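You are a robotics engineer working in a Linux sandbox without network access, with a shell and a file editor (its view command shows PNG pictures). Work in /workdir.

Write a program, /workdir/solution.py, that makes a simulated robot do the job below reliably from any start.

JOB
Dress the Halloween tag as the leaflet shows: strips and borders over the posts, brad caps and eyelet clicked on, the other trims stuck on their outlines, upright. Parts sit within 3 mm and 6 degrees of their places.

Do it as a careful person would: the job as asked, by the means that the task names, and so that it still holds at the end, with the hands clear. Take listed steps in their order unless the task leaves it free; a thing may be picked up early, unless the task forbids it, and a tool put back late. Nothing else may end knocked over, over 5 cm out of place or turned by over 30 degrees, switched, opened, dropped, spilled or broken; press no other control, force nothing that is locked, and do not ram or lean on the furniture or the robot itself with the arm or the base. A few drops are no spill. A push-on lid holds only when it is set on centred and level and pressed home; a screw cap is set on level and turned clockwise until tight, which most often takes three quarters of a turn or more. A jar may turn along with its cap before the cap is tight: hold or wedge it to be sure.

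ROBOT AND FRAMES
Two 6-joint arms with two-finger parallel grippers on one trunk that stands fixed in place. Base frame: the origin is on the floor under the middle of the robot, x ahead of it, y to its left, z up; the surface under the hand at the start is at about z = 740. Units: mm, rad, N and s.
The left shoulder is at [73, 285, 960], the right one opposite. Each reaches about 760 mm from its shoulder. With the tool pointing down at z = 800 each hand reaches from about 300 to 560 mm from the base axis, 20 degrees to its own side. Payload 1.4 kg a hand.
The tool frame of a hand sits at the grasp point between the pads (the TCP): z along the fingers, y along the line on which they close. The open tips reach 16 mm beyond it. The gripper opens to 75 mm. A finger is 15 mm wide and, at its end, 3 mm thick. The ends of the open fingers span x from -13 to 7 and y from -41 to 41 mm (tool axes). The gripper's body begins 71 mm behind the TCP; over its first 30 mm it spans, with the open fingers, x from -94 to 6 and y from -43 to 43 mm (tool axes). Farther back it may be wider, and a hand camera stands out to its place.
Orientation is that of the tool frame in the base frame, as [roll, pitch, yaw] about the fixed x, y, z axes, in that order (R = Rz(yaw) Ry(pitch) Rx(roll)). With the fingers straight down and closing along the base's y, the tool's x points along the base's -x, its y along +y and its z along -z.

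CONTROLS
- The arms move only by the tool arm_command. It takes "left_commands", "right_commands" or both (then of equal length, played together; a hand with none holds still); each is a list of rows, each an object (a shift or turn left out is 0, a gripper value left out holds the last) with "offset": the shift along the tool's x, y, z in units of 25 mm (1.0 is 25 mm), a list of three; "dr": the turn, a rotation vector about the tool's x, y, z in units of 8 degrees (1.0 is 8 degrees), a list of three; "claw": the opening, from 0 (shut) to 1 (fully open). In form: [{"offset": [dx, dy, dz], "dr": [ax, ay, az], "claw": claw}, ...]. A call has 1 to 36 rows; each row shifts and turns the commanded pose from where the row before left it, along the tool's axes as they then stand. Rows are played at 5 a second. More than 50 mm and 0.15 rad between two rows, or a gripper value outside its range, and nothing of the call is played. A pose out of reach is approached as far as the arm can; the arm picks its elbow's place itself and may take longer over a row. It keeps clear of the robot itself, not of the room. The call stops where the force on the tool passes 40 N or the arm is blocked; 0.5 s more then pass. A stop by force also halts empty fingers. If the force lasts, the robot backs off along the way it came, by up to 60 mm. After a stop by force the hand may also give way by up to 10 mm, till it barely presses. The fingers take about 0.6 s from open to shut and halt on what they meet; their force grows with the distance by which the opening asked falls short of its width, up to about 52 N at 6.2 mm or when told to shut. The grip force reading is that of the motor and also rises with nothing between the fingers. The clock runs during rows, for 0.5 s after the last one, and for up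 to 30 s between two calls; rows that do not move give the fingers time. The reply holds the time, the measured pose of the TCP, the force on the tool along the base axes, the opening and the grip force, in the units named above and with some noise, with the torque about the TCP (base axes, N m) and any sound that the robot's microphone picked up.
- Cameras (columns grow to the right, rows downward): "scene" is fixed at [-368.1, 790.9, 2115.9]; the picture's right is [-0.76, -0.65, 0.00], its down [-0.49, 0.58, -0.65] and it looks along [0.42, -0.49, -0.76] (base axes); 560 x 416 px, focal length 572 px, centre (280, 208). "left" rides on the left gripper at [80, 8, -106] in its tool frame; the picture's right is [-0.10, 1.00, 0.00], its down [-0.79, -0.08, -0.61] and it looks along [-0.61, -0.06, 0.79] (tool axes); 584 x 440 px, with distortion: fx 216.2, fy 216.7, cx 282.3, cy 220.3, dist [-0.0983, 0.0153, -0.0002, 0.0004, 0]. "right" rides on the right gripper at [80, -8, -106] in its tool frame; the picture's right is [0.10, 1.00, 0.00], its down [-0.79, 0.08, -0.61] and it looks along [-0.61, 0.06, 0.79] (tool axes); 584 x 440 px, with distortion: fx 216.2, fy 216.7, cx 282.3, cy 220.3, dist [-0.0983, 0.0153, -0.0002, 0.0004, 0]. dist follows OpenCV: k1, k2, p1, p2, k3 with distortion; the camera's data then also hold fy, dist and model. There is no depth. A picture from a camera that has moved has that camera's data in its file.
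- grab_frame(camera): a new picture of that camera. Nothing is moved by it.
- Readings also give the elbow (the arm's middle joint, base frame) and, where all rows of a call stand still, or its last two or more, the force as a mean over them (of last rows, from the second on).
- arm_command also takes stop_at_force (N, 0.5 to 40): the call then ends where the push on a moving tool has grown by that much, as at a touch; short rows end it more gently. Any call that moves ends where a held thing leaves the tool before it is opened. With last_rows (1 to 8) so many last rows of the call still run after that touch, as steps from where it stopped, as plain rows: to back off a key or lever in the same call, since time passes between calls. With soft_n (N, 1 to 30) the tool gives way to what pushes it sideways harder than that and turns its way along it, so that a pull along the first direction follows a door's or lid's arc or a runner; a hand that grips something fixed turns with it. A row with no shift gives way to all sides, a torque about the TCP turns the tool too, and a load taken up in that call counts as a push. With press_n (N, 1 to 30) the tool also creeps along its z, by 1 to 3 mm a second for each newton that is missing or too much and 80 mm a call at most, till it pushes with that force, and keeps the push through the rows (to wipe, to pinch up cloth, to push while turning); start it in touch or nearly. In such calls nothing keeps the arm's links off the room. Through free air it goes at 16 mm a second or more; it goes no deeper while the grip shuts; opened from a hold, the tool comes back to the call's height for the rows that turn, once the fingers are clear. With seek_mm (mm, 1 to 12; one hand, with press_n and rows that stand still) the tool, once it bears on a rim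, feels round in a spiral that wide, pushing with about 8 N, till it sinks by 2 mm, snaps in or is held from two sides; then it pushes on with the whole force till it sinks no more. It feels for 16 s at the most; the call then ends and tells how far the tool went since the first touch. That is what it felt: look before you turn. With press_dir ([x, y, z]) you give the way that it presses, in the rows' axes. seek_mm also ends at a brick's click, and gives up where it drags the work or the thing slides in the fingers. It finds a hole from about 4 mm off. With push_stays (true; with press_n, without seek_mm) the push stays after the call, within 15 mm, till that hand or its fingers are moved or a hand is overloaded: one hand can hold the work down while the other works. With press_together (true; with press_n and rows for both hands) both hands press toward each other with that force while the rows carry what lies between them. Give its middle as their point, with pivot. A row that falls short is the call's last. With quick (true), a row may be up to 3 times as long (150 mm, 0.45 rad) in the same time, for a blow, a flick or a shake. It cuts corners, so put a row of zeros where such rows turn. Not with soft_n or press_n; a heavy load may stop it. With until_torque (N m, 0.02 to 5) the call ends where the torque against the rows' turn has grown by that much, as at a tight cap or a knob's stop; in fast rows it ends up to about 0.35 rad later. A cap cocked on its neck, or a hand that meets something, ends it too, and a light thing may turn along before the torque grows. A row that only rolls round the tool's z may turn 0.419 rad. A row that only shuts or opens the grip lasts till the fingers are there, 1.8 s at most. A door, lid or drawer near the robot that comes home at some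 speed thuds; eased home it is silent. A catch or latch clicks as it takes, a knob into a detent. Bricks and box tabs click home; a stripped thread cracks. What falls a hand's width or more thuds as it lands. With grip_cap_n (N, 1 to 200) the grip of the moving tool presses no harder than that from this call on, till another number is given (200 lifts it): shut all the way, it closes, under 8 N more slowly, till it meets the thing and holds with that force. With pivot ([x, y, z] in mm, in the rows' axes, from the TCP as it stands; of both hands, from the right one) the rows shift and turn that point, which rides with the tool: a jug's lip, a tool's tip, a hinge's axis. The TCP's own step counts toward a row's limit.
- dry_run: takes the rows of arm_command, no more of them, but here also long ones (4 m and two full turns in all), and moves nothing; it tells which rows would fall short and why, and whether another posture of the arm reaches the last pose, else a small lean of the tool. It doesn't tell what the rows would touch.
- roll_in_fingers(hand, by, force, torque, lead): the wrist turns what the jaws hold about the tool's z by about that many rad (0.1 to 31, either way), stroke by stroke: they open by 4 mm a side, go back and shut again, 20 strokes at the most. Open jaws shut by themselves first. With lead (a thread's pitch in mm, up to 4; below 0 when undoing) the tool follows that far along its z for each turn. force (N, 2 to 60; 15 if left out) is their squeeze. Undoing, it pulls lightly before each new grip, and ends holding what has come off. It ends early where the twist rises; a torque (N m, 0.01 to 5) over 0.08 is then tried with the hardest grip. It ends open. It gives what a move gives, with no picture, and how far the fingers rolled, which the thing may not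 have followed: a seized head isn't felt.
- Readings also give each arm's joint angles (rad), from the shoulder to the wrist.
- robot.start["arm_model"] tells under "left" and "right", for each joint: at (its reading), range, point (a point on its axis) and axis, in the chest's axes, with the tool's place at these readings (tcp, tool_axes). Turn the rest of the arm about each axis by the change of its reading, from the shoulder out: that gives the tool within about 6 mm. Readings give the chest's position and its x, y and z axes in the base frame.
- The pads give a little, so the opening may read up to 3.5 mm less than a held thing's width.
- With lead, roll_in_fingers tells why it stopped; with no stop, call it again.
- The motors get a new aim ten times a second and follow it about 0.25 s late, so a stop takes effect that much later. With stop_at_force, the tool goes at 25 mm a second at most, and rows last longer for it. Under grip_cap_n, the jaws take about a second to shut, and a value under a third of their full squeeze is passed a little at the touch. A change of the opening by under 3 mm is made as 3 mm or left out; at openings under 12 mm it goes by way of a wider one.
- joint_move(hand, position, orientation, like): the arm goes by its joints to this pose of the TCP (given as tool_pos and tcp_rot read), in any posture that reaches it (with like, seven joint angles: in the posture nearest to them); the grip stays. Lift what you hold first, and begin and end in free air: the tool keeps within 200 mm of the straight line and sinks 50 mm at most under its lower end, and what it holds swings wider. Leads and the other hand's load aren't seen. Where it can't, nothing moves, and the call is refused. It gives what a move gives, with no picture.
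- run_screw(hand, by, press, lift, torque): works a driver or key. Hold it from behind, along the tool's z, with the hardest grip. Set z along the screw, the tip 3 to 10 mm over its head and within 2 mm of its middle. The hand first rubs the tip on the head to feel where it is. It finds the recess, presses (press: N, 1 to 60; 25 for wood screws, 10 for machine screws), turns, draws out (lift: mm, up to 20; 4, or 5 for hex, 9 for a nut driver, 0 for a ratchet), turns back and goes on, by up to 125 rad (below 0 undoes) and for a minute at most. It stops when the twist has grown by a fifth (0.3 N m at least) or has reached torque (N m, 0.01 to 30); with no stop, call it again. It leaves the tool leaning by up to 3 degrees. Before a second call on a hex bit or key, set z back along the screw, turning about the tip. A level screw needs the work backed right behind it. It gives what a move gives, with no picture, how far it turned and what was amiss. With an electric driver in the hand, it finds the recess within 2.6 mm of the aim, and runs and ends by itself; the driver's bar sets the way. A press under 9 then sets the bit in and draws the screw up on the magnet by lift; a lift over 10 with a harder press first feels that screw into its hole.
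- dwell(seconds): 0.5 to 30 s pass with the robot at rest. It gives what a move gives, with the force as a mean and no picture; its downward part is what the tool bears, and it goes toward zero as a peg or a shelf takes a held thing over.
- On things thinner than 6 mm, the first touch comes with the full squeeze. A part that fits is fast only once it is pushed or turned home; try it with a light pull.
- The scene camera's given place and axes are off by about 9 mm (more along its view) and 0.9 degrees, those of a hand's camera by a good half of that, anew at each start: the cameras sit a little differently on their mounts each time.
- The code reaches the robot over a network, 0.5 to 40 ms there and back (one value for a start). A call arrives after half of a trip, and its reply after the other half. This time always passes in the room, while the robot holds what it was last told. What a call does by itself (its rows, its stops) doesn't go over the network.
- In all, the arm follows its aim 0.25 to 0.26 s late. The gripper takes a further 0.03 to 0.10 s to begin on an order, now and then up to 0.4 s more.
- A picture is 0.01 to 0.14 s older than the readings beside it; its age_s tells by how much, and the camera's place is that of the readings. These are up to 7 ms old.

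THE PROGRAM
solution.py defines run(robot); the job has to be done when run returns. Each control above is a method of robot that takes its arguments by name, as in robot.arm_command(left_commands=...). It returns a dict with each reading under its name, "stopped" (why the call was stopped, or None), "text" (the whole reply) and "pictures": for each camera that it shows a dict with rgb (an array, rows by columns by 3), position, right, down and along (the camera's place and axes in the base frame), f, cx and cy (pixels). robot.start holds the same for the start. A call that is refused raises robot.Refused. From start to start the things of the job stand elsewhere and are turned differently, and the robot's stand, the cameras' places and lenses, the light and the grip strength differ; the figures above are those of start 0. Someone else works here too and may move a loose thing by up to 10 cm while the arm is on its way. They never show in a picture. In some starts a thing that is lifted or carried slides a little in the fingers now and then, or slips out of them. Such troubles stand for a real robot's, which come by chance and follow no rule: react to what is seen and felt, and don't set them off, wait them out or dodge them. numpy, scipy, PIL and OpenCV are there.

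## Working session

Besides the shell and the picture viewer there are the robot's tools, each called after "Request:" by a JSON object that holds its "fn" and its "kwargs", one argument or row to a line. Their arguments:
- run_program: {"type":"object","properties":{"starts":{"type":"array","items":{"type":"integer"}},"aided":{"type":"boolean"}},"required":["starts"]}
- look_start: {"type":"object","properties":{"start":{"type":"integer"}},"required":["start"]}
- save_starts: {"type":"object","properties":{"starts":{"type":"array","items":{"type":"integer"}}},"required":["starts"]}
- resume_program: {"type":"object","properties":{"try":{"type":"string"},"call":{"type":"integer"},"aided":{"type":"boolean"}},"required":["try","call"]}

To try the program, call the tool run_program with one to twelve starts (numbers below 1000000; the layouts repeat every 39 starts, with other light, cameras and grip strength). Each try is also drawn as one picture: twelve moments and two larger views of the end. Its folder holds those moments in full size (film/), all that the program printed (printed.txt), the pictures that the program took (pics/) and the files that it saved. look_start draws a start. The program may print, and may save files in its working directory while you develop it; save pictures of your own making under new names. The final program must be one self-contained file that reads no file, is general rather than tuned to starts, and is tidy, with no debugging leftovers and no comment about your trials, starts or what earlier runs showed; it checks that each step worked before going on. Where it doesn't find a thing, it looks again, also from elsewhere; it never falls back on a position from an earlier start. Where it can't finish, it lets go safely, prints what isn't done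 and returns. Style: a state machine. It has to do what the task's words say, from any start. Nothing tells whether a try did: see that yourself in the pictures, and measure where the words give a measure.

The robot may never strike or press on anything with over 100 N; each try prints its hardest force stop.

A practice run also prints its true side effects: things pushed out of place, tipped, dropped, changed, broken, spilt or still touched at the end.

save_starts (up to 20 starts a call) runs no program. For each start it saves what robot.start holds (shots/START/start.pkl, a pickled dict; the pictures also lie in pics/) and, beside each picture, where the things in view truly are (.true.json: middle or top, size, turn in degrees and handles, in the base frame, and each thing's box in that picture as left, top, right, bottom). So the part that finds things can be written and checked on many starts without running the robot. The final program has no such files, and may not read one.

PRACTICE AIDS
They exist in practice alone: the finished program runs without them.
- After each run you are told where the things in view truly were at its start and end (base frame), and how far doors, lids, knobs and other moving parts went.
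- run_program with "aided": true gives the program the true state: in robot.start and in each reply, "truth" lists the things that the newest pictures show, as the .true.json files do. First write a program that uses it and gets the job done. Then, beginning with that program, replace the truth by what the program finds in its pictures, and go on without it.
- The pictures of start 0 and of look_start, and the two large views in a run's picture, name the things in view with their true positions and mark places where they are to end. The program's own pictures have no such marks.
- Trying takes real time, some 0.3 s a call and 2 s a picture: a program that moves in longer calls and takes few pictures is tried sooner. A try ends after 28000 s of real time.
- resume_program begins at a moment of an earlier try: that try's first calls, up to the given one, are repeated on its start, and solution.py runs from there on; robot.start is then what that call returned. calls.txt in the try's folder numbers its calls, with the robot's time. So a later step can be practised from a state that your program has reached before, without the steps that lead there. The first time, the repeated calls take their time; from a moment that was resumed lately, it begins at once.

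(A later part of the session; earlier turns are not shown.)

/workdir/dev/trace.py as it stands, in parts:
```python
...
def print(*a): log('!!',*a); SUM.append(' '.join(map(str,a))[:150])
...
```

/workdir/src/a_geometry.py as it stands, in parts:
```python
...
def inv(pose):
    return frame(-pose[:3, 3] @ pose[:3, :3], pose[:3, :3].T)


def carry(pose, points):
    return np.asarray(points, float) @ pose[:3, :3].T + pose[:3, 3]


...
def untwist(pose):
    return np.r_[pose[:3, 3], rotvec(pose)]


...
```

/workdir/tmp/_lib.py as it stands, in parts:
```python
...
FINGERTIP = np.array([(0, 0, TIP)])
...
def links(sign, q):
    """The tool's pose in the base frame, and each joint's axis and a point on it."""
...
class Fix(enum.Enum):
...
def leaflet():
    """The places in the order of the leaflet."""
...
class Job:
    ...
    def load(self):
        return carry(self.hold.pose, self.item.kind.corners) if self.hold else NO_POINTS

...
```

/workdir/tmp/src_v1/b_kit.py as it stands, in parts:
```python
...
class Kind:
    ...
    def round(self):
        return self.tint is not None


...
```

```bash
cd /workdir/tools && cat > m10.py <<'EOF'
from rp import *
np.set_printoptions(precision=1,suppress=True,linewidth=220)
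import re
rows=[]
for d in sorted(glob.glob('/workdir/runs/%s*'%sys.argv[1])):
    try: M=pickle.load(open(d+'/moves.pkl','rb')); V=pickle.load(open(d+'/views.pkl','rb'))
    except Exception: continue
    for k,v in enumerate(V):
        if v['state']=='release' and v['fits'] and V[k-1]['state']=='lay' and V[k-1]['fits']:
            name,pose,sc,cnt=v['fits'][0]
            pl=[p for p in leaflet() if p.kind.name==name and p.fix is Fix.GLUE]
            if not pl: continue
            m=[m for m in M if m['n']<v['n']][-1]; sg=-1 if m['side']=='left' else 1
            P=lambda q:carry(links(sg,q)[0],FINGERTIP[0])
            # item pose if carried rigidly
            u=V[k-1]; hold=inv(u['pose']@inv(u['mount']))@u['fits'][0][1]
            rigid=(v['pose']@inv(v['mount']))@hold
            print(d[-8:],v['n'],name[:4],'q3 %.2f'%m['q0'][2],'off',pose[:3,3]-pl[0].pose[:3,3],'| aim-q',P(m['aim0'])-P(m['q0']),'drift',P(m['q1'])-P(m['q0']),'| rigid',rigid[:3,3]-pl[0].pose[:3,3],'slip',(pose-rigid)[:2,3], 'gap',m['gap'],v['gap'])
            rows.append([*(pose[:2,3]-pl[0].pose[:2,3]),*(P(m['q1'])-P(m['q0'])),*(P(m['aim0'])-P(m['q0'])),*(pose-rigid)[:2,3]])
A=np.array(rows); print(len(A),'rms',np.sqrt((A**2).mean(0))); print(np.corrcoef(A.T)[:2].round(2)*10)
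EOF
python m10.py 042 | cut -c1-200
```

```text
start468 336 cat  q3 0.86 off [-2.4 -1.5 -0. ] | aim-q [-1.4  0.5 -2.5] drift [-0.  -0.1 -0.3] | rigid [-2.6 -1.9  0.2] slip [0.2 0.4] gap 53.2 62.2
start468 358 cat  q3 0.86 off [-1.3 -1.2  0. ] | aim-q [-0.5  0.2  0.1] drift [-0.1 -0.2 -0. ] | rigid [-1.4 -1.4  1.3] slip [0.1 0.2] gap 53.5 62.5
start468 380 cat  q3 0.88 off [-1.2 -1.9  0. ] | aim-q [ 3.4 -0.1  2.6] drift [ 0.8 -0.9 -0.3] | rigid [-0.6 -2.5  1.8] slip [-0.6  0.6] gap 53.2 62.2
start468 407 cat  q3 0.94 off [-1.9 -0.1 -0.1] | aim-q [-1.3  0.5 -1.7] drift [-0.3 -0.2 -1.5] | rigid [-1.9 -0.2 -0.4] slip [0.  0.1] gap 53.2 62.2
start468 449 bat q3 0.91 off [-1.8 -1.7 -0. ] | aim-q [0.4 0.1 3.4] drift [-0.4  0.4  0.4] | rigid [-2.3 -0.9  0.3] slip [ 0.6 -0.8] gap 11.2 23.2
start468 468 bat q3 0.87 off [-2.4 -1.1 -0. ] | aim-q [-0.8  1.6 -1.9] drift [ 0.  -0.1  0.2] | rigid [-2.2 -1.5  1.8] slip [-0.1  0.4] gap 11.2 23.2
start468 490 bat q3 0.77 off [-2.  -2.3 -0. ] | aim-q [ 2.2 -1.5  3.4] drift [ 0.2 -0.8 -1.9] | rigid [-2.4 -1.8  0. ] slip [ 0.4 -0.5] gap 11.0 23.0
start468 525 bat q3 0.96 off [-1.7  0.4 -0.1] | aim-q [0.7 1.3 3.1] drift [-0.  -0.1 -0.1] | rigid [-0.8 -0.   1.5] slip [-0.9  0.4] gap 34.5 46.5
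start468 561 pois q3 1.38 off [-1.5  0.8  0. ] | aim-q [0.6 2.8 3.4] drift [-0.5  0.2  0.1] | rigid [-1.8  0.3  0.8] slip [0.3 0.5] gap 29.5 37.5
start468 577 pois q3 1.28 off [-1.1  1.7  0. ] | aim-q [ 0.2 -0.9 -0.4] drift [-0.2  0.2 -0.4] | rigid [-1.1  0.3  0.9] slip [0.1 1.4] gap 29.5 37.5
start468 596 pois q3 1.38 off [-1.7  1.   0. ] | aim-q [2.2 2.1 2.1] drift [0.1 0.2 0. ] | rigid [-1.5  0.5  1.1] slip [-0.2  0.4] gap 29.5 37.5
start468 618 pois q3 1.27 off [-1.5  1.7  0. ] | aim-q [-0.6  1.6  1.5] drift [-0.6 -0.5 -0.2] | rigid [-1.8 -0.3  0.8] slip [0.3 2. ] gap 29.5 37.5
start469 366 cat  q3 0.81 off [-0.9  1.   0.1] | aim-q [-1.1  0.5  0.3] drift [ 0.   0.3 -0.2] | rigid [-1.   1.1  1. ] slip [ 0.2 -0.1] gap 53.1 62.1
start469 396 bat q3 0.98 off [0.6 0.4 0.2] | aim-q [-0.8  0.3 -2.4] drift [ 0.4 -0.2  0.3] | rigid [-0.3  0.5  1.6] slip [ 0.9 -0.2] gap 34.2 46.2
start469 464 pois q3 1.34 off [1.2 2.3 0.1] | aim-q [-1.3  1.5 -1.3] drift [0.2 0.  0.1] | rigid [1.4 0.6 1.6] slip [-0.2  1.7] gap 29.4 37.5
start469 488 pois q3 1.32 off [0.  0.8 0. ] | aim-q [ 0.6 -1.3 -0. ] drift [-0.1  0.1  0.1] | rigid [0.  1.1 1.6] slip [-0.  -0.3] gap 29.4 37.2
start469 539 veno q3 1.14 off [1.3 1.5 0. ] | aim-q [-3.5 -1.7 -7.4] drift [-0.3  0.2 -1. ] | rigid [1.6 1.8 2.6] slip [-0.3 -0.3] gap 23.4 36.3
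start469 558 veno q3 1.08 off [0.6 0.2 0. ] | aim-q [-2.6 -0.  -4.5] drift [-0.1 -0.1  0.1] | rigid [0.6 0.1 1.2] slip [-0.   0.1] gap 23.4 36.3
start469 595 oran q3 1.08 off [ 0.2 -0.7  0. ] | aim-q [-0.8  3.1  3.5] drift [-1.5 -0.7  0.2] | rigid [-1.2 -0.9  0.8] slip [1.4 0.1] gap 22.2 34.2
start469 636 purp q3 1.04 off [0.9 0.2 0. ] | aim-q [-2.   0.1 -3.4] drift [-0.3 -0.3 -0. ] | rigid [ 0.7 -0.1  2. ] slip [0.2 0.3] gap 21.6 34.5
start469 676 gree q3 1.24 off [1.1 1.1 0. ] | aim-q [-3.  -0.5 -3.8] drift [-0.  -0.  -0.2] | rigid [1.2 1.4 2.1] slip [-0.1 -0.3] gap 21.6 33.6
start469 702 gree q3 1.21 off [-0.   1.7  0. ] | aim-q [-1.  -2.3 -1.4] drift [-0.6 -1.3  0.2] | rigid [-0.9  0.5  1. ] slip [0.9 1.1] gap 21.9 33.9
start469 721 gree q3 1.18 off [0.8 1.2 0. ] | aim-q [ 1.   0.8 -0.5] drift [ 1.8  1.7 -1. ] | rigid [1.8 2.1 1. ] slip [-1.  -0.9] gap 21.6 34.5
start470 483 cat  q3 1.02 off [-0.2  2.   0.1] | aim-q [-1.4 -0.  -3. ] drift [-1.5  0.6 -1.5] | rigid [-1.9  2.5  0.1] slip [ 1.7 -0.5] gap 53.4 62.4
start470 504 cat  q3 1.06 off [0.5 2.3 0.1] | aim-q [ 1.6  1.7 -0.4] drift [-0.6  0.5 -0. ] | rigid [-0.7  2.6  1. ] slip [ 1.2 -0.3] gap 53.0 62.0
start470 666 pois q3 1.08 off [-1.3  2.4  0.2] | aim-q [-1.6  0.5 -0.3] drift [-0.5 -0.7 -0.8] | rigid [-1.2  2.   1.5] slip [-0.1  0.4] gap 29.2 41.3
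start470 689 pois q3 1.09 off [-0.4 -0.5 -0. ] | aim-q [2.1 0.9 6. ] drift [ 0.2 -1.  -0.2] | rigid [-0.5  0.1  0.9] slip [ 0.1 -0.6] gap 29.2 41.3
start470 741 veno q3 0.90 off [0.8 1.3 0. ] | aim-q [-0.7  1.4  3. ] drift [-1.9 -1.  -1.4] | rigid [-0.8  1.3 -0.5] slip [ 1.6 -0. ] gap 23.4 36.7
start470 773 veno q3 0.90 off [-0.2  1.7  0.1] | aim-q [-1.7 -0.5 -3.2] drift [-0.2 -0.  -0.3] | rigid [-0.1  1.5  2.4] slip [-0.1  0.2] gap 23.4 36.7
start473 350 cat  q3 1.15 off [1.4 0.4 0. ] | aim-q [-0.4 -1.6  0.2] drift [-2.2 -0.4 -0.2] | rigid [-1.6  0.   0.9] slip [3.  0.4] gap 53.3 62.3
start473 390 cat  q3 1.13 off [ 2.4 -0.6  0. ] | aim-q [ 1.8 -0.5  1.2] drift [-2.  -0.1 -0.1] | rigid [-1.4 -0.5  1.2] slip [ 3.8 -0.1] gap 53.5 62.4
start473 426 cat  q3 1.08 off [ 1.4  0.6 -0. ] | aim-q [-2.5 -0.4 -3.5] drift [-3.4  0.8 -1.2] | rigid [-1.4  0.5  0.9] slip [2.8 0.1] gap 53.3 62.3
start473 461 bat q3 0.89 off [1.8 1.  0. ] | aim-q [-2.7 -0.2 -3.7] drift [-0.2  0.4  0.7] | rigid [2.2 0.6 2.5] slip [-0.3  0.4] gap 11.3 23.3
start473 527 pois q3 1.52 off [ 0.1  2.6 -0.1] | aim-q [1.7 0.2 2. ] drift [-0.3  0.   1.1] | rigid [-0.1  2.   1.3] slip [0.3 0.6] gap 29.4 41.4
start473 550 pois q3 1.46 off [ 0.3  1.6 -0. ] | aim-q [-0.7  0.4 -0.9] drift [ 0.  -0.   0.1] | rigid [0.4 1.3 1.5] slip [-0.   0.3] gap 29.4 41.4
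start473 579 pois q3 1.44 off [-0.   2.6 -0.1] | aim-q [-0.5 -0.3 -2. ] drift [ 0.4 -0.3  0.1] | rigid [0.3 1.8 0.8] slip [-0.3  0.8] gap 29.3 41.3
start473 598 pois q3 1.40 off [ 0.8 -0.2  0. ] | aim-q [ 1.2 -1.7  0.4] drift [ 0.1 -0.8 -1. ] | rigid [0.3 1.1 0.3] slip [ 0.5 -1.3] gap 29.2 41.2
start473 662 veno q3 1.43 off [ 0.1  1.4 -0. ] | aim-q [1.2 0.5 0. ] drift [-0.   0.2  0. ] | rigid [0.2 2.3 0.7] slip [-0.1 -0.8] gap 24.0 36.0
start473 682 veno q3 1.43 off [ 0.1  1.5 -0. ] | aim-q [-0.9  1.5 -2.9] drift [-0.2  0.3 -0.8] | rigid [-0.2  1.8  0.2] slip [ 0.3 -0.3] gap 23.9 35.9
start473 721 oran q3 0.79 off [ 1.  -0.3  0. ] | aim-q [-1.4  0.  -2. ] drift [-0.8 -0.6 -0.1] | rigid [-0.2 -1.2  0.1] slip [1.1 0.9] gap 22.2 34.1
start473 756 purp q3 1.03 off [1.6 0.9 0. ] | aim-q [-0.9 -1.1 -3.9] drift [0. 0. 0.] | rigid [1.2 0.1 1.7] slip [0.4 0.8] gap 21.7 34.7
start473 780 purp q3 1.00 off [-0.4 -0.4 -0. ] | aim-q [ 1.1 -1.   0.5] drift [-0.1  0.1  0. ] | rigid [0.1 0.3 0.9] slip [-0.5 -0.7] gap 21.7 33.7
start473 814 gree q3 0.95 off [ 1.1 -0.3 -0. ] | aim-q [1.4 2.1 2.7] drift [0.  0.1 0.1] | rigid [ 1.1 -0.1  0.8] slip [ 0.  -0.2] gap 22.2 34.2
start475 388 cat  q3 0.78 off [ 2.  -0.3  0.1] | aim-q [-0.9 -1.2 -2.5] drift [-1.6  0.  -0.2] | rigid [-0.4  0.4  0.6] slip [ 2.4 -0.6] gap 53.1 62.1
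start475 428 cat  q3 0.69 off [ 2.7  0.  -0. ] | aim-q [-0.4 -1.1  2.6] drift [-2.9  0.7 -1.4] | rigid [-1.2  0.3 -2. ] slip [ 3.8 -0.3] gap 53.0 62.0
start475 485 bat q3 0.95 off [2.  0.2 0.1] | aim-q [ 0.5 -2.   3.1] drift [-0.5 -0.   0.5] | rigid [-0.4  0.1  1. ] slip [2.4 0.1] gap 34.2 46.2
start475 509 bat q3 1.03 off [ 0.2 -0.5  0. ] | aim-q [1.  1.2 0.6] drift [-0.1 -0.1  0.2] | rigid [-0.8 -0.6  0.5] slip [1.  0.1] gap 34.3 46.3
start475 526 bat q3 1.17 off [-0.6  0.4 -0. ] | aim-q [-2.2  0.7 -5.9] drift [-0.7  0.1 -0.7] | rigid [-0.4  0.4  0.5] slip [-0.2 -0.1] gap 34.3 46.3
start475 571 bat q3 0.94 off [-0.2 -0.9 -0. ] | aim-q [1.2 1.5 4.2] drift [0.2 0.5 0.1] | rigid [ 0.  -0.4 -0. ] slip [-0.2 -0.5] gap 34.3 46.3
start478 507 cat  q3 0.87 off [ 0.9  0.9 -0.1] | aim-q [ 0.1 -2.6  2.4] drift [-1.4 -0.6  0.3] | rigid [-0.8  0.7  0.8] slip [1.7 0.1] gap 53.0 62.0
start478 542 bat q3 1.24 off [ 0.4 -0.2  0. ] | aim-q [-1.2 -1.8 -5.7] drift [-1.1  0.4 -0.8] | rigid [-0.1  0.5  1. ] slip [ 0.6 -0.7] gap 11.1 23.1
start478 575 pois q3 1.26 off [0.1 0.7 0. ] | aim-q [-2.9  0.5 -3.1] drift [-1.   1.1 -0.1] | rigid [ 0.2 -0.1  1.4] slip [-0.1  0.8] gap 29.2 41.3
start478 609 veno q3 1.43 off [ 0.6 -0.2 -0. ] | aim-q [1.5 0.4 3.2] drift [-0.2  0.3 -0. ] | rigid [ 0.6 -0.8  0.8] slip [0.  0.5] gap 23.7 35.8
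start478 642 oran q3 1.18 off [ 0.9 -0.9 -0. ] | aim-q [-1.6  0.7 -0.2] drift [-0.  -0.1  0.1] | rigid [ 0.3 -1.1  0.5] slip [0.6 0.2] gap 21.7 34.7
start478 680 purp q3 1.51 off [ 0.2 -1.5 -0. ] | aim-q [-0.1 -0.8 -0.4] drift [ 0.4 -0.7 -0.1] | rigid [-0.1 -1.6  0.9] slip [0.3 0. ] gap 22.4 34.3
start478 700 purp q3 1.52 off [-0.  -1.5 -0. ] | aim-q [-0.9  0.5  0.7] drift [-0.2  0.1  0. ] | rigid [-0.1 -1.4  0.3] slip [ 0.  -0.1] gap 22.2 34.2
start478 733 gree q3 1.60 off [-0.1 -0.5 -0. ] | aim-q [1.7 1.6 1.9] drift [-0.   0.3 -0. ] | rigid [ 0.1 -0.8  1. ] slip [-0.2  0.2] gap 22.1 34.1
start481 380 cat  q3 0.97 off [ 0.2 -0.5 -0. ] | aim-q [-2.8  0.5 -3.2] drift [-1.7  0.7  0.3] | rigid [-1.1 -0.1  1.9] slip [ 1.3 -0.4] gap 53.2 62.2
start481 416 bat q3 1.17 off [-1.9 -0.1 -0.2] | aim-q [-2.2 -0.5 -3.4] drift [-0.2  0.6  0.5] | rigid [ 0.  -0.4  0.8] slip [-1.9  0.2] gap 34.3 46.2
start481 523 pois q3 1.43 off [ 1.3  2.2 -0.1] | aim-q [-1.9  3.  -4.3] drift [-0.5  0.1 -1.3] | rigid [0.6 1.3 0.1] slip [0.7 0.9] gap 29.4 37.4
start481 541 pois q3 1.44 off [ 1.6  1.9 -0.1] | aim-q [-1.   1.9 -3.6] drift [ 0.4 -0.4 -0.7] | rigid [ 1.9  1.6 -0.2] slip [-0.4  0.4] gap 29.4 37.4
start481 562 pois q3 1.36 off [ 1.6  2.2 -0.1] | aim-q [-0.4 -0.3 -0.5] drift [ 0.1  0.  -0.1] | rigid [1.5 1.5 0.6] slip [0.1 0.7] gap 29.2 37.2
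start481 606 pois q3 1.16 off [ 1.6 -0.6  0. ] | aim-q [-4.6 -0.9 -8.1] drift [-0.9 -0.2 -0.8] | rigid [1.4 0.8 2.7] slip [ 0.3 -1.4] gap 29.2 37.2
start481 628 pois q3 1.17 off [ 1.2  1.5 -0. ] | aim-q [ 0.9  1.7 -0. ] drift [-0.1  0.   0. ] | rigid [1.1 1.2 0.9] slip [0.  0.3] gap 29.4 37.4
start481 647 pois q3 1.19 off [ 0.8  2.  -0. ] | aim-q [ 2.6 -1.   3.4] drift [ 0.4  0.1 -0. ] | rigid [1.1 1.7 0.1] slip [-0.3  0.3] gap 29.6 37.6
start481 667 pois q3 1.12 off [ 0.8  0.7 -0. ] | aim-q [2.1 1.7 2.6] drift [0.  0.1 0. ] | rigid [1.  1.  0.1] slip [-0.2 -0.2] gap 29.2 37.2
start483 299 cat  q3 1.17 off [1.3 0.4 0.1] | aim-q [-1.2  1.1 -1.7] drift [-1.8  1.2 -0.4] | rigid [-1.1  0.3  0.9] slip [2.5 0.1] gap 53.1 62.2
start483 336 bat q3 0.94 off [ 2.  -0.5  0.1] | aim-q [-1.1  1.  -3.5] drift [-0.3 -0.3  0.1] | rigid [ 1.9 -0.8  2.4] slip [0.1 0.2] gap 11.0 23.0
start483 364 bat q3 0.81 off [2.5 1.2 0.1] | aim-q [ 1.1 -1.9  4.6] drift [ 0.2 -0.   0.1] | rigid [2.2 0.1 0.8] slip [0.4 1.1] gap 11.4 19.4
start483 391 bat q3 0.71 off [2.2 0.5 0.1] | aim-q [-1.4  0.7 -2.3] drift [ 0.7 -0.4  1.9] | rigid [ 3.1 -0.6  2.9] slip [-0.9  1.1] gap 11.2 19.2
start483 427 pois q3 1.00 off [ 0.  -0.4 -0. ] | aim-q [-0.2  1.2  1.5] drift [-0.3  0.1  0. ] | rigid [-0.1 -1.6  1.3] slip [0.1 1.2] gap 29.3 41.3
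start483 459 veno q3 1.03 off [ 1.1 -0.3 -0. ] | aim-q [-2.4 -0.1 -2.7] drift [-0.   0.1 -0.1] | rigid [ 1.  -1.   2.4] slip [0.  0.6] gap 23.8 35.8
start483 494 oran q3 1.00 off [ 1.3 -1.4 -0. ] | aim-q [-0.1  3.6  2.3] drift [0.2 0.1 0.1] | rigid [ 1.5 -1.7  1.9] slip [-0.2  0.3] gap 22.1 34.1
start483 517 oran q3 1.01 off [ 0.8 -1.3 -0. ] | aim-q [-0.7  2.1  1.1] drift [ 0.7  1.5 -0.6] | rigid [ 1.6 -0.2  0.9] slip [-0.8 -1.2] gap 22.1 33.9
start483 563 purp q3 1.08 off [1.7 0.3 0. ] | aim-q [-2.3 -0.2 -3.9] drift [ 0.1 -0.1  0. ] | rigid [ 0.7 -1.2  2.6] slip [0.9 1.5] gap 22.2 34.2
start483 581 purp q3 1.14 off [-0.1 -0.5 -0. ] | aim-q [ 1.5 -0.4  2.4] drift [-0.3 -0.5 -0.1] | rigid [-0.4 -1.3  1. ] slip [0.3 0.8] gap 22.2 30.2
start483 611 gree q3 1.29 off [ 0.5 -0.7 -0. ] | aim-q [-1.1  0.2 -1. ] drift [ 0.1 -0.1 -0.3] | rigid [ 0.5 -1.1  1.2] slip [0.1 0.3] gap 22.1 33.9
start486 316 cat  q3 1.33 off [ 0.6 -1.2  0.1] | aim-q [-2.1  1.  -3.2] drift [-1.9  0.6 -0.1] | rigid [-1.8 -0.6  0.8] slip [ 2.4 -0.6] gap 53.3 62.3
start486 351 bat q3 1.12 off [ 0.8 -0.6  0.2] | aim-q [ 0.3 -0.1 -1.7] drift [ 0.3  0.1 -0. ] | rigid [ 0.9 -1.7  1.8] slip [-0.1  1. ] gap 11.2 23.2
start486 394 pois q3 0.97 off [-0.2 -0.1 -0. ] | aim-q [0.2 3.  3.8] drift [0.2 0.5 0.2] | rigid [-0.2 -0.4  1.1] slip [0.  0.2] gap 29.4 41.2
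start486 431 veno q3 1.21 off [0.5 0.4 0. ] | aim-q [0.5 3.4 1.5] drift [ 1.1  1.2 -0.2] | rigid [0.5 0.1 1.7] slip [-0.   0.3] gap 23.6 35.6
start486 468 oran q3 0.99 off [-0.1 -0.2 -0. ] | aim-q [-0.3 -1.1 -1.9] drift [ 0.6  0.  -0.8] | rigid [-0.1 -0.6 -0. ] slip [0.  0.3] gap 22.3 34.1
start486 499 purp q3 1.01 off [0.1 0.  0. ] | aim-q [-1.4 -0.5 -0.1] drift [-0.6 -1.2 -2.5] | rigid [-1.  -1.5 -2.2] slip [1.1 1.6] gap 22.3 34.1
start486 545 gree q3 1.12 off [-0.2  0.3  0. ] | aim-q [-2.   0.4 -5. ] drift [ 0.  -0.1  0.1] | rigid [-0.6 -1.7  3. ] slip [0.3 2. ] gap 22.0 34.1
start489 483 cat  q3 1.50 off [ 0.9 -0.4  0.2] | aim-q [ 0.3 -0.8  1.5] drift [-0.9 -0.6  0.2] | rigid [-1.   0.3  1. ] slip [ 1.9 -0.7] gap 53.2 62.1
start489 519 bat q3 1.32 off [ 0.8 -0.9  0.1] | aim-q [ 0.9 -1.3 -1.1] drift [ 0.2 -0.6 -0.1] | rigid [0.8 0.1 1.9] slip [ 0.  -0.9] gap 11.2 23.2
start489 555 pois q3 1.31 off [-0.3  1.8  0. ] | aim-q [0.4 0.9 0.6] drift [0.1 0.4 0.2] | rigid [-0.1  1.5  1.7] slip [-0.2  0.2] gap 29.3 41.2
start489 579 pois q3 1.34 off [0.2 0.7 0. ] | aim-q [ 0.1 -0.3  0.3] drift [ 0.   0.1 -0. ] | rigid [0.1 0.6 1.3] slip [0.2 0. ] gap 29.4 41.4
start489 615 veno q3 1.41 off [0.  0.5 0. ] | aim-q [1.6 0.7 0.7] drift [0.9 0.9 0.1] | rigid [0.5 1.5 1.3] slip [-0.5 -1. ] gap 23.6 35.6
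start489 646 oran q3 1.36 off [ 0.5 -0.   0. ] | aim-q [-1.5 -0.8 -2.8] drift [-0.1 -0.4 -0.3] | rigid [ 0.2 -0.   2.1] slip [ 0.3 -0. ] gap 22.0 34.0
start489 679 purp q3 1.46 off [0.3 1.2 0. ] | aim-q [0.1 1.4 0.8] drift [-0.4  0.5  0.4] | rigid [0.3 1.7 1.2] slip [-0.  -0.5] gap 22.2 34.2
start489 710 gree q3 1.63 off [1.1 0.2 0. ] | aim-q [-2.5 -2.7 -5.3] drift [-0.6 -1.6 -1.3] | rigid [-0.5  0.2  1. ] slip [ 1.6 -0. ] gap 22.8 33.8
start495 339 cat  q3 0.89 off [ 0.8  0.3 -0. ] | aim-q [ 0.2 -1.3  2.4] drift [ 0.3 -0.6  3.3] | rigid [ 1. -1.  5.] slip [-0.2  1.3] gap 53.2 62.2
start495 376 bat q3 1.18 off [ 0.9  0.3 -0. ] | aim-q [-1.1 -1.5  0.7] drift [-0.  0. -0.] | rigid [0.3 0.6 0.9] slip [ 0.6 -0.2] gap 34.3 46.3
start495 410 pois q3 1.14 off [-0.1 -0.5 -0. ] | aim-q [1.  2.  2.6] drift [-0.1  0.2  0.1] | rigid [-0.1 -1.3  0.7] slip [-0.1  0.7] gap 29.3 41.3
start495 449 veno q3 1.17 off [-0.1 -0.2 -0. ] | aim-q [2.  0.3 3.8] drift [ 0.1 -0.3  0. ] | rigid [-0.1 -0.6  0.6] slip [-0.   0.4] gap 23.8 35.8
start495 486 oran q3 1.03 off [-0.3 -0.9 -0. ] | aim-q [1.3 2.5 3.5] drift [-0.   0.   0.2] | rigid [-0.5 -1.   0.8] slip [0.2 0. ] gap 21.8 33.8
start495 521 purp q3 1.26 off [ 0.2 -1.9 -0. ] | aim-q [ 1.   0.5 -0.5] drift [ 0.5  1.  -0.4] | rigid [-0.  -0.5  1.7] slip [ 0.2 -1.4] gap 21.8 33.8
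start495 539 purp q3 1.27 off [-0.  -0.3 -0. ] | aim-q [-0.3 -0.9 -1. ] drift [-0.8 -0.8 -0.9] | rigid [-0.8 -1.5  0.4] slip [0.8 1.2] gap 21.7 34.7
start495 570 gree q3 1.38 off [ 0.  -0.8 -0. ] | aim-q [0.5 2.2 1.1] drift [0.1 0.3 0.1] | rigid [ 0.  -0.7  1.2] slip [-0.  -0.1] gap 22.2 34.2
start499 465 cat  q3 0.94 off [ 0.8 -0.4  0.2] | aim-q [-1.7 -1.3 -0.1] drift [0.4 0.4 0.6] | rigid [-2.  -0.4  3.2] slip [2.8 0. ] gap 53.6 62.6
start499 504 bat q3 1.20 off [ 0.2 -2.1 -0. ] | aim-q [ 0.1 -2.5  0.7] drift [ 0.  -0.1 -0. ] | rigid [0.  0.1 1.1] slip [ 0.1 -2.2] gap 34.4 46.2
start499 522 bat q3 1.34 off [1.2 0.7 0. ] | aim-q [ 1.8 -2.4  4.2] drift [ 0.   0.1 -0.1] | rigid [0.1 0.3 2.1] slip [1.1 0.4] gap 34.4 46.5
start499 569 pois q3 1.22 off [-0.7 -0.1 -0. ] | aim-q [0.4 0.5 0.5] drift [ 0.5 -0.2 -1.1] | rigid [-0.6 -0.6 -0.5] slip [-0.1  0.6] gap 29.4 37.2
start499 620 veno q3 1.09 off [-0.2  0.5  0. ] | aim-q [-1.4  0.   0.3] drift [-0.5 -0.3 -0.7] | rigid [-0.6 -1.2  0.7] slip [0.4 1.7] gap 23.6 36.6
start499 656 oran q3 0.98 off [-0.6 -0.7 -0. ] | aim-q [1.1 1.7 4. ] drift [ 0.1 -0.1  0. ] | rigid [-0.5 -0.5  0.1] slip [-0.1 -0.2] gap 22.0 30.1
start499 690 purp q3 1.01 off [ 1.1 -0.6  0. ] | aim-q [-2.3  0.4 -1.5] drift [0.  0.3 0. ] | rigid [ 1.2 -0.4  1.9] slip [-0.1 -0.2] gap 22.0 34.1
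start499 725 gree q3 1.00 off [-0.5 -0.4 -0. ] | aim-q [0.4 3.4 5.9] drift [0.6 0.5 1.2] | rigid [0.1 0.3 2.4] slip [-0.5 -0.7] gap 22.3 34.1
108 rms [1.1 1.1 0.8 0.5 0.7 1.5 1.4 2.9 1.  0.7]
[[10.   1.8 -2.2  0.6  0.8 -2.  -2.3 -2.1  4.1 -0.4]
 [ 1.8 10.  -0.5  0.4 -0.1 -1.1 -0.1 -1.8 -0.4  3.4]]
```

```bash
cd /workdir/tools && cat > m11.py <<'EOF'
from rp import *
np.set_printoptions(precision=1,suppress=True,linewidth=220)
d=glob.glob('/workdir/runs/%s*'%sys.argv[1])[0]
M=pickle.load(open(d+'/moves.pkl','rb')); V=pickle.load(open(d+'/views.pkl','rb')); a,b=int(sys.argv[2]),int(sys.argv[3])
E=[(m['n']+1,m) for m in M if 'q1' in m]+[(v['n'],v) for v in V]
for n,e in sorted(E,key=first):
    if a<=n<=b:
        sg=-1 if e['side']=='left' else 1; P=lambda q:carry(links(sg,q)[0],FINGERTIP[0])
        if 'q1' in e: print(n,e['state'],'from',P(e['q0']),'aim',P(e['aims'][-1]),'end',P(e['q1']),'q',e['q1']*1000)
        else: print(n,'VIEW',P(e['q']),'tool',carry(e['tool'],FINGERTIP[0]),'viewtool',carry(e['pose']@inv(e['mount']),FINGERTIP[0]),'q',e['q']*1000)
EOF
python m11.py 042_start470 474 504; python m11.py 042_start473 520 552
```

```text
474 lay from [522.5  90.2 781. ] aim [521.   91.1 755.9] end [522.9  88.8 764.4] q [ 350.7 1077.1  994.3 1087.6 1581.3 1931.5]
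475 lay from [522.9  88.8 764.4] aim [522.6  91.9 758.7] end [523.2  90.5 763.2] q [ 348.3 1077.   999.2 1083.6 1583.1 1935.1]
476 lay from [523.2  90.5 763.2] aim [520.3  89.9 751. ] end [522.1  89.7 758.3] q [ 348.8 1077.2 1019.8 1059.1 1579.3 1928.6]
477 lay from [522.1  89.7 758.3] aim [523.   90.7 755. ] end [523.   89.8 758. ] q [ 349.5 1078.  1018.9 1057.5 1583.1 1934.3]
478 VIEW [523.4  91.9 758.4] tool [33.4  4.1  4.4] viewtool [33.4  4.1  4.4] q [ 346.3 1079.1 1014.6 1063.3 1585.8 1931.7]
479 lay from [523.4  91.9 758.4] aim [521.3  88.5 754.6] end [522.6  88.6 758.2] q [ 352.3 1076.3 1021.3 1055.9 1583.4 1939. ]
480 lay from [522.6  88.6 758.2] aim [523.2  92.1 754.8] end [523.5  90.6 758.2] q [ 347.7 1078.9 1016.3 1060.1 1582.7 1937.4]
481 lay from [523.5  90.6 758.2] aim [521.5  89.7 754.5] end [522.9  89.7 757.5] q [ 349.8 1078.8 1019.3 1057.2 1582.6 1938.5]
482 release from [522.9  89.7 757.5] aim [521.5  89.7 754.5] end [521.3  90.4 756. ] q [ 349.6 1076.7 1029.6 1051.3 1583.  1932.4]
483 VIEW [521.8  92.1 756.1] tool [31.5  4.5  2. ] viewtool [31.5  4.5  2. ] q [ 346.6 1079.5 1023.3 1057.7 1584.9 1929.4]
484 grip from [521.8  92.1 756.1] aim [524.2  91.7 755.6] end [522.3  90.5 756.9] q [ 348.7 1079.9 1019.4 1058.1 1583.  1931.5]
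485 grip from [522.3  90.5 756.9] aim [523.7  94.3 754. ] end [522.6  91.6 757.8] q [ 347.1 1078.1 1019.1 1061.1 1584.8 1934. ]
486 grip from [522.6  91.6 757.8] aim [521.9  93.8 751.6] end [521.   91.5 754.9] q [ 348.2 1077.3 1032.6 1050.2 1584.1 1935. ]
487 grip from [521.   91.5 754.9] aim [526.9  92.6 758. ] end [522.8  91.4 755.7] q [ 347.4 1078.6 1026.7 1049.7 1585.  1932.2]
488 VIEW [523.4  93.2 755.9] tool [33.2  5.6  1.9] viewtool [32.1  4.7  1.7] q [ 344.2 1080.6 1021.5 1055.2 1586.7 1929.9]
489 grip from [523.4  93.2 755.9] aim [524.2  90.8 756.4] end [522.6  90.8 756.2] q [ 348.6 1079.1 1023.8 1053.1 1584.6 1933.4]
490 grip from [522.6  90.8 756.2] aim [522.6  90.8 756.2] end [522.6  90.7 756.3] q [ 348.8 1079.1 1023.3 1053.6 1584.6 1933.6]
491 grip from [522.6  90.7 756.3] aim [522.6  90.8 756.2] end [522.7  90.7 756.3] q [ 347.9 1078.7 1024.5 1052.1 1582.7 1932.7]
492 grip from [522.7  90.7 756.3] aim [527.   90.5 772.2] end [522.4  91.2 763. ] q [ 348.3 1067.6 1018.1 1070.7 1585.5 1933.1]
493 grip from [522.4  91.2 763. ] aim [527.4  91.8 786.1] end [522.5  91.4 776.1] q [ 347.6 1059.5  980.  1124.1 1584.9 1932.5]
494 VIEW [523.   93.3 776.4] tool [32.3  5.1 21.8] viewtool [32.3  5.1 21.8] q [ 344.7 1062.2  973.2 1130.9 1588.1 1929.3]
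496 carry from [523.   93.3 776.4] aim [522.3  92.1 772.4] end [522.4  90.5 780.3] q [ 349.8 1030.4 1019.8 1093.7 1587.  1927.4]
497 VIEW [523.   92.8 780.5] tool [32.5  5.1 26.5] viewtool [32.4  5.1 26.5] q [ 345.8 1031.1 1017.2 1097.3 1589.  1922.9]
498 lay from [523.   92.8 780.5] aim [521.2  90.6 756.1] end [522.3  90.4 761.4] q [ 350.1 1049.9 1060.1 1028.4 1586.9 1926.6]
499 lay from [522.3  90.4 761.4] aim [523.6  90.9 753.2] end [523.6  90.9 758.4] q [ 348.  1061.5 1049.7 1029.  1586.2 1926.6]
500 VIEW [523.9  93.1 758.9] tool [33.2  5.   5.1] viewtool [33.2  5.   5.1] q [ 344.6 1061.3 1047.4 1033.9 1588.8 1923.1]
501 lay from [523.9  93.1 758.9] aim [522.3  89.8 755. ] end [522.6  89.9 758.1] q [ 350.7 1058.5 1057.  1023.9 1586.6 1926.2]
502 lay from [522.6  89.9 758.1] aim [525.3  92.3 756.6] end [523.7  90.6 757. ] q [ 349.5 1056.8 1064.8 1013.1 1588.3 1931.9]
503 release from [523.7  90.6 757. ] aim [525.3  92.3 756.6] end [523.1  91.1 757. ] q [ 348.4 1057.7 1063.1 1017.7 1586.9 1932.9]
504 VIEW [523.8  93.  757.5] tool [32.6  5.1  3.5] viewtool [32.6  5.1  3.5] q [ 345.5 1059.8 1056.4 1025.  1590.  1930.7]
520 lay from [472.7  94.6 763.2] aim [471.9  96.8 761.3] end [471.3  95.6 761.8] q [  465.    802.2  1519.7   632.8  1364.4 -1124.1]
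521 lay from [471.3  95.6 761.8] aim [474.6  95.3 764.1] end [472.7  94.5 762.4] q [  465.9   802.6  1516.9   629.9  1364.5 -1123.9]
522 lay from [472.7  94.5 762.4] aim [473.2  96.8 763.6] end [471.8  95.6 762.3] q [  464.1   802.5  1516.9   635.   1363.3 -1124.8]
523 VIEW [471.9  97.2 761.9] tool [-21.5  20.3   3.9] viewtool [-21.5  20.3   3.9] q [  462.4   801.1  1520.9   633.4  1366.6 -1127.4]
524 lay from [471.9  97.2 761.9] aim [475.2  93.5 765.5] end [472.1  95.1 762.7] q [  465.3   802.5  1515.2   636.5  1364.  -1130.4]
525 lay from [472.1  95.1 762.7] aim [474.7  96.1 764.3] end [473.   95.9 762.3] q [  464.4   803.4  1515.6   633.9  1367.8 -1131.3]
526 release from [473.   95.9 762.3] aim [474.7  96.1 764.3] end [472.7  95.9 763.4] q [  464.3   802.5  1512.1   640.8  1366.9 -1129.9]
527 VIEW [472.6  97.5 762.7] tool [-20.6  20.6   4.8] viewtool [-20.6  20.6   4.8] q [  462.6   801.8  1516.4   638.2  1369.8 -1132.1]
528 grip from [472.6  97.5 762.7] aim [472.5  99.5 759.6] end [472.7  98.3 761. ] q [  461.1   803.6  1520.4   633.2  1369.5 -1140.4]
529 VIEW [472.7  99.9 761. ] tool [-20.5  23.    3.1] viewtool [-20.6  22.9   3.2] q [  458.5   801.9  1523.8   632.8  1370.7 -1143.7]
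530 grip from [472.7  99.9 761. ] aim [473.8  95.8 763.3] end [472.5  96.4 762.1] q [  463.4   802.8  1517.5   635.2  1365.9 -1139.5]
531 grip from [472.5  96.4 762.1] aim [473.3 100.7 760.9] end [473.3  98.  761.9] q [  459.7   802.2  1519.5   632.9  1366.2 -1140. ]
532 grip from [473.3  98.  761.9] aim [473.3  98.  761.9] end [473.1  97.5 761.8] q [  460.9   802.5  1519.5   632.5  1366.4 -1138.7]
533 grip from [473.1  97.5 761.8] aim [473.3  98.  761.9] end [473.1  97.6 761.9] q [  460.7   802.2  1519.6   632.9  1366.2 -1140. ]
534 grip from [473.1  97.6 761.9] aim [476.8  96.8 777.7] end [474.6  97.5 771. ] q [  459.7   784.7  1511.7   652.1  1366.7 -1139.5]
535 grip from [474.6  97.5 771. ] aim [476.3  97.4 791.2] end [473.5  98.3 783.1] q [  461.    765.7  1491.1   699.   1372.  -1131.7]
536 VIEW [473.4  99.8 782.8] tool [-19.8  23.3  24.3] viewtool [-19.8  23.3  24.3] q [  459.1   765.   1493.6   699.4  1374.2 -1135.3]
538 carry from [473.4  99.8 782.8] aim [470.3  98.5 777.7] end [472.8  97.  784.9] q [  454.1   785.   1445.4   752.2  1346.2 -1142.1]
539 VIEW [472.9  98.5 784.7] tool [-20.   21.9  27.7] viewtool [-20.   21.9  27.7] q [  452.6   784.3  1447.7   751.9  1349.6 -1144.3]
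540 lay from [472.9  98.5 784.7] aim [468.8  97.2 760.8] end [471.7  96.1 767.8] q [  455.6   817.   1461.3   709.1  1343.1 -1141.7]
541 lay from [471.7  96.1 767.8] aim [470.6  97.5 757. ] end [471.   97.2 761.5] q [  453.2   831.3  1462.2   701.5  1340.9 -1141.9]
542 lay from [471.   97.2 761.5] aim [473.1  96.  762.4] end [474.4  95.5 762.5] q [  453.6   831.3  1459.3   691.2  1341.1 -1143.1]
543 lay from [474.4  95.5 762.5] aim [470.1  97.7 762.3] end [470.6  96.4 761.4] q [  455.4   830.5  1464.1   698.6  1341.8 -1138.5]
544 lay from [470.6  96.4 761.4] aim [473.6  97.  762.5] end [471.9  97.3 761. ] q [  452.9   831.1  1465.1   695.1  1342.3 -1145.2]
545 VIEW [471.9  98.7 760.8] tool [-21.3  22.1   3.8] viewtool [-21.3  22.1   3.8] q [  451.5   830.   1468.2   693.7  1345.1 -1146.3]
546 lay from [471.9  98.7 760.8] aim [474.2  94.2 764.8] end [472.3  95.5 762.6] q [  456.6   829.8  1460.6   697.4  1344.  -1141.9]
547 lay from [472.3  95.5 762.6] aim [472.7  98.5 760.7] end [473.2  97.1 762.2] q [  452.5   831.1  1460.    697.5  1343.5 -1145. ]
548 lay from [473.2  97.1 762.2] aim [471.8  96.4 761.6] end [472.5  96.  762.5] q [  455.4   829.9  1460.9   697.4  1343.8 -1143.1]
549 release from [472.5  96.  762.5] aim [471.8  96.4 761.6] end [472.5  96.  762.6] q [  455.4   829.7  1460.8   697.7  1343.8 -1143.1]
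550 VIEW [472.7  97.5 761.9] tool [-20.2  21.4   5. ] viewtool [-20.2  21.4   5. ] q [  453.1   830.2  1462.9   696.6  1345.4 -1146.7]
551 grip from [472.7  97.5 761.9] aim [471.3  99.3 757.7] end [472.1  97.5 761.1] q [  453.4   830.9  1465.1   695.8  1344.  -1151.7]
552 grip from [472.1  97.5 761.1] aim [472.4  99.4 758.9] end [472.1  97.8 761.1] q [  452.8   830.4  1465.9   695.5  1343.9 -1152.3]
```

```bash
cd /workdir/tools && cat > m12.py <<'EOF'
from rp import *
np.set_printoptions(precision=2,suppress=True,linewidth=220)
for d in sorted(glob.glob('/workdir/runs/%s*'%sys.argv[1])):
    M=pickle.load(open(d+'/moves.pkl','rb')); V=pickle.load(open(d+'/views.pkl','rb'))
    for side in('left','right'):
        sg=-1 if side=='left' else 1; D=[];Q=[]
        for v in V:
            m=[m for m in M if m['n']==v['n']-2 and m['side']==side==v['side'] and 'q1' in m]
            if m:
                T=inv(links(sg,m[0]['q1'])[0])@links(sg,v['q'])[0]; D.append(untwist(T)*(1,1,1,57.3,57.3,57.3)); Q.append(links(sg,v['q'])[0][:3,3]-links(sg,m[0]['q1'])[0][:3,3])
        D=np.array(D);Q=np.array(Q); print(d[-8:],side[0],len(D),'tool-frame med',np.median(D,0),'mad',np.median(abs(D-np.median(D,0)),0)*1.48,'base med',np.median(Q,0),np.median(abs(Q-np.median(Q,0)),0)*1.48)
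EOF
python m12.py 042; ls /workdir/runs/042_start470 /workdir/runs/042_start470/pics | head -30; head -5 /workdir/runs/042_start470/calls.txt
```

```text
start468 l 83 tool-frame med [-1.16 -1.36  0.07  0.05  0.01 -0.01] mad [0.23 0.18 0.15 0.04 0.03 0.04] base med [-1.34 -1.2   0.01] [0.16 0.24 0.18]
start468 r 60 tool-frame med [-0.05  0.77 -0.    0.01 -0.05 -0.02] mad [0.35 0.73 0.21 0.03 0.07 0.03] base med [-0.6   0.37  0.  ] [0.74 0.24 0.2 ]
start469 l 60 tool-frame med [ 1.35 -0.85  0.09  0.01 -0.01  0.06] mad [0.55 0.67 0.31 0.04 0.07 0.04] base med [-1.    0.85 -0.53] [0.33 1.13 0.31]
start469 r 101 tool-frame med [-0.79 -0.39 -0.07  0.07 -0.01  0.01] mad [0.58 0.42 0.21 0.05 0.04 0.04] base med [0.5  0.68 0.15] [0.31 0.65 0.21]
start470 l 87 tool-frame med [ 0.13 -0.54 -0.23  0.05 -0.04 -0.02] mad [0.62 0.6  0.26 0.16 0.09 0.05] base med [-0.26  0.38  0.12] [1.15 0.67 0.19]
start470 r 66 tool-frame med [-1.4   0.19  0.04 -0.04 -0.24  0.07] mad [0.56 0.28 0.2  0.05 0.11 0.05] base med [-0.04  1.18  0.54] [0.29 0.49 0.46]
start473 l 139 tool-frame med [ 0.52 -0.06  0.02 -0.    0.1  -0.01] mad [0.95 0.43 0.2  0.08 0.08 0.04] base med [ 0.1   0.52 -0.08] [0.36 0.85 0.3 ]
start473 r 55 tool-frame med [-0.29 -0.54  0.29 -0.02  0.03  0.05] mad [0.28 0.36 0.15 0.05 0.05 0.04] base med [ 0.72 -0.07 -0.23] [0.49 0.26 0.14]
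start475 l 58 tool-frame med [-0.02  1.17  0.45  0.01  0.04  0.07] mad [0.21 1.13 0.24 0.05 0.1  0.04] base med [ 1.3  -0.11 -0.37] [1.01 0.19 0.26]
start475 r 59 tool-frame med [ 0.41 -0.7   0.2  -0.    0.06  0.02] mad [0.4  0.33 0.16 0.06 0.04 0.05] base med [ 0.05 -0.7  -0.28] [0.25 0.38 0.29]
start478 l 34 tool-frame med [ 0.26  1.04  0.01 -0.01 -0.04 -0.03] mad [0.33 0.34 0.14 0.04 0.06 0.04] base med [ 1.07  0.25 -0.17] [0.34 0.24 0.2 ]
start478 r 162 tool-frame med [ 0.35 -0.43 -0.11  0.03 -0.03  0.05] mad [0.41 0.3  0.18 0.04 0.04 0.04] base med [ 0.27 -0.47  0.08] [0.4  0.33 0.21]
start481 l 96 tool-frame med [ 1.1   0.84  0.35 -0.07  0.   -0.01] mad [0.43 0.59 0.28 0.05 0.05 0.03] base med [ 1.07  0.74 -0.44] [0.42 0.68 0.26]
start481 r 50 tool-frame med [ 0.52 -0.61  0.14 -0.04  0.02 -0.01] mad [0.23 0.65 0.21 0.05 0.05 0.04] base med [ 0.13 -0.57 -0.38] [0.57 0.43 0.33]
start483 l 67 tool-frame med [-0.08  1.85  0.13 -0.02  0.05  0.04] mad [0.18 0.3  0.27 0.04 0.05 0.05] base med [ 1.85 -0.01 -0.11] [0.3  0.24 0.24]
start483 r 75 tool-frame med [ 0.85 -0.67 -0.32  0.04  0.02 -0.04] mad [0.86 0.27 0.16 0.04 0.04 0.04] base med [ 0.53 -1.11  0.31] [0.55 0.44 0.17]
start486 l 63 tool-frame med [-0.73  0.38  0.17 -0.02  0.07 -0.01] mad [0.4  0.31 0.16 0.05 0.05 0.04] base med [ 0.34 -0.71 -0.2 ] [0.25 0.45 0.19]
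start486 r 207 tool-frame med [ 0.07  0.05 -0.46  0.06 -0.01 -0.02] mad [0.47 0.33 0.3  0.05 0.04 0.05] base med [-0.3  -0.37  0.27] [0.47 0.29 0.17]
start489 l 38 tool-frame med [ 0.51 -1.44 -0.45 -0.06 -0.08 -0.05] mad [0.17 0.16 0.47 0.05 0.05 0.04] base med [-1.46  0.71  0.21] [0.16 0.26 0.23]
start489 r 174 tool-frame med [-0.01 -0.09 -0.11  0.02  0.06 -0.05] mad [0.55 0.27 0.24 0.04 0.05 0.04] base med [-0.17  0.06  0.11] [0.42 0.44 0.2 ]
start495 l 49 tool-frame med [-0.12  0.52  0.28  0.   -0.01 -0.01] mad [0.34 0.83 0.19 0.05 0.04 0.04] base med [ 0.73 -0.24 -0.22] [0.98 0.38 0.15]
start495 r 95 tool-frame med [ 0.74 -0.31 -0.03 -0.02 -0.01 -0.02] mad [0.5  0.18 0.18 0.04 0.04 0.03] base med [-0.04 -0.75  0.02] [0.28 0.53 0.19]
start499 l 55 tool-frame med [-0.13  0.19  0.07  0.03  0.03 -0.03] mad [0.75 0.42 0.21 0.05 0.06 0.03] base med [ 0.09 -0.34  0.01] [0.6  0.46 0.18]
start499 r 131 tool-frame med [ 0.4   0.24 -0.17 -0.03 -0.06  0.04] mad [0.4  0.37 0.31 0.03 0.04 0.04] base med [-0.55 -0.3  -0.  ] [0.42 0.31 0.16]
/workdir/runs/042_start470:
calls.txt
film
film.png
moves.pkl
pics
printed.txt
solution.py
trace.txt
views.pkl

/workdir/runs/042_start470/pics:
000_left.json
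000_left.png
000_right.json
000_right.png
000_scene.json
000_scene.png
001_left.json
001_left.png
009_left.json
009_left.png
013_left.json
013_left.png
016_left.json
016_left.png
020_left.json
020_left.png
023_left.json
023_left.png
1 0.3 s grab_frame
2 1.3 s joint_move
3 1.3 s dry_run
4 4.3 s arm_command
5 5.0 s joint_move
```

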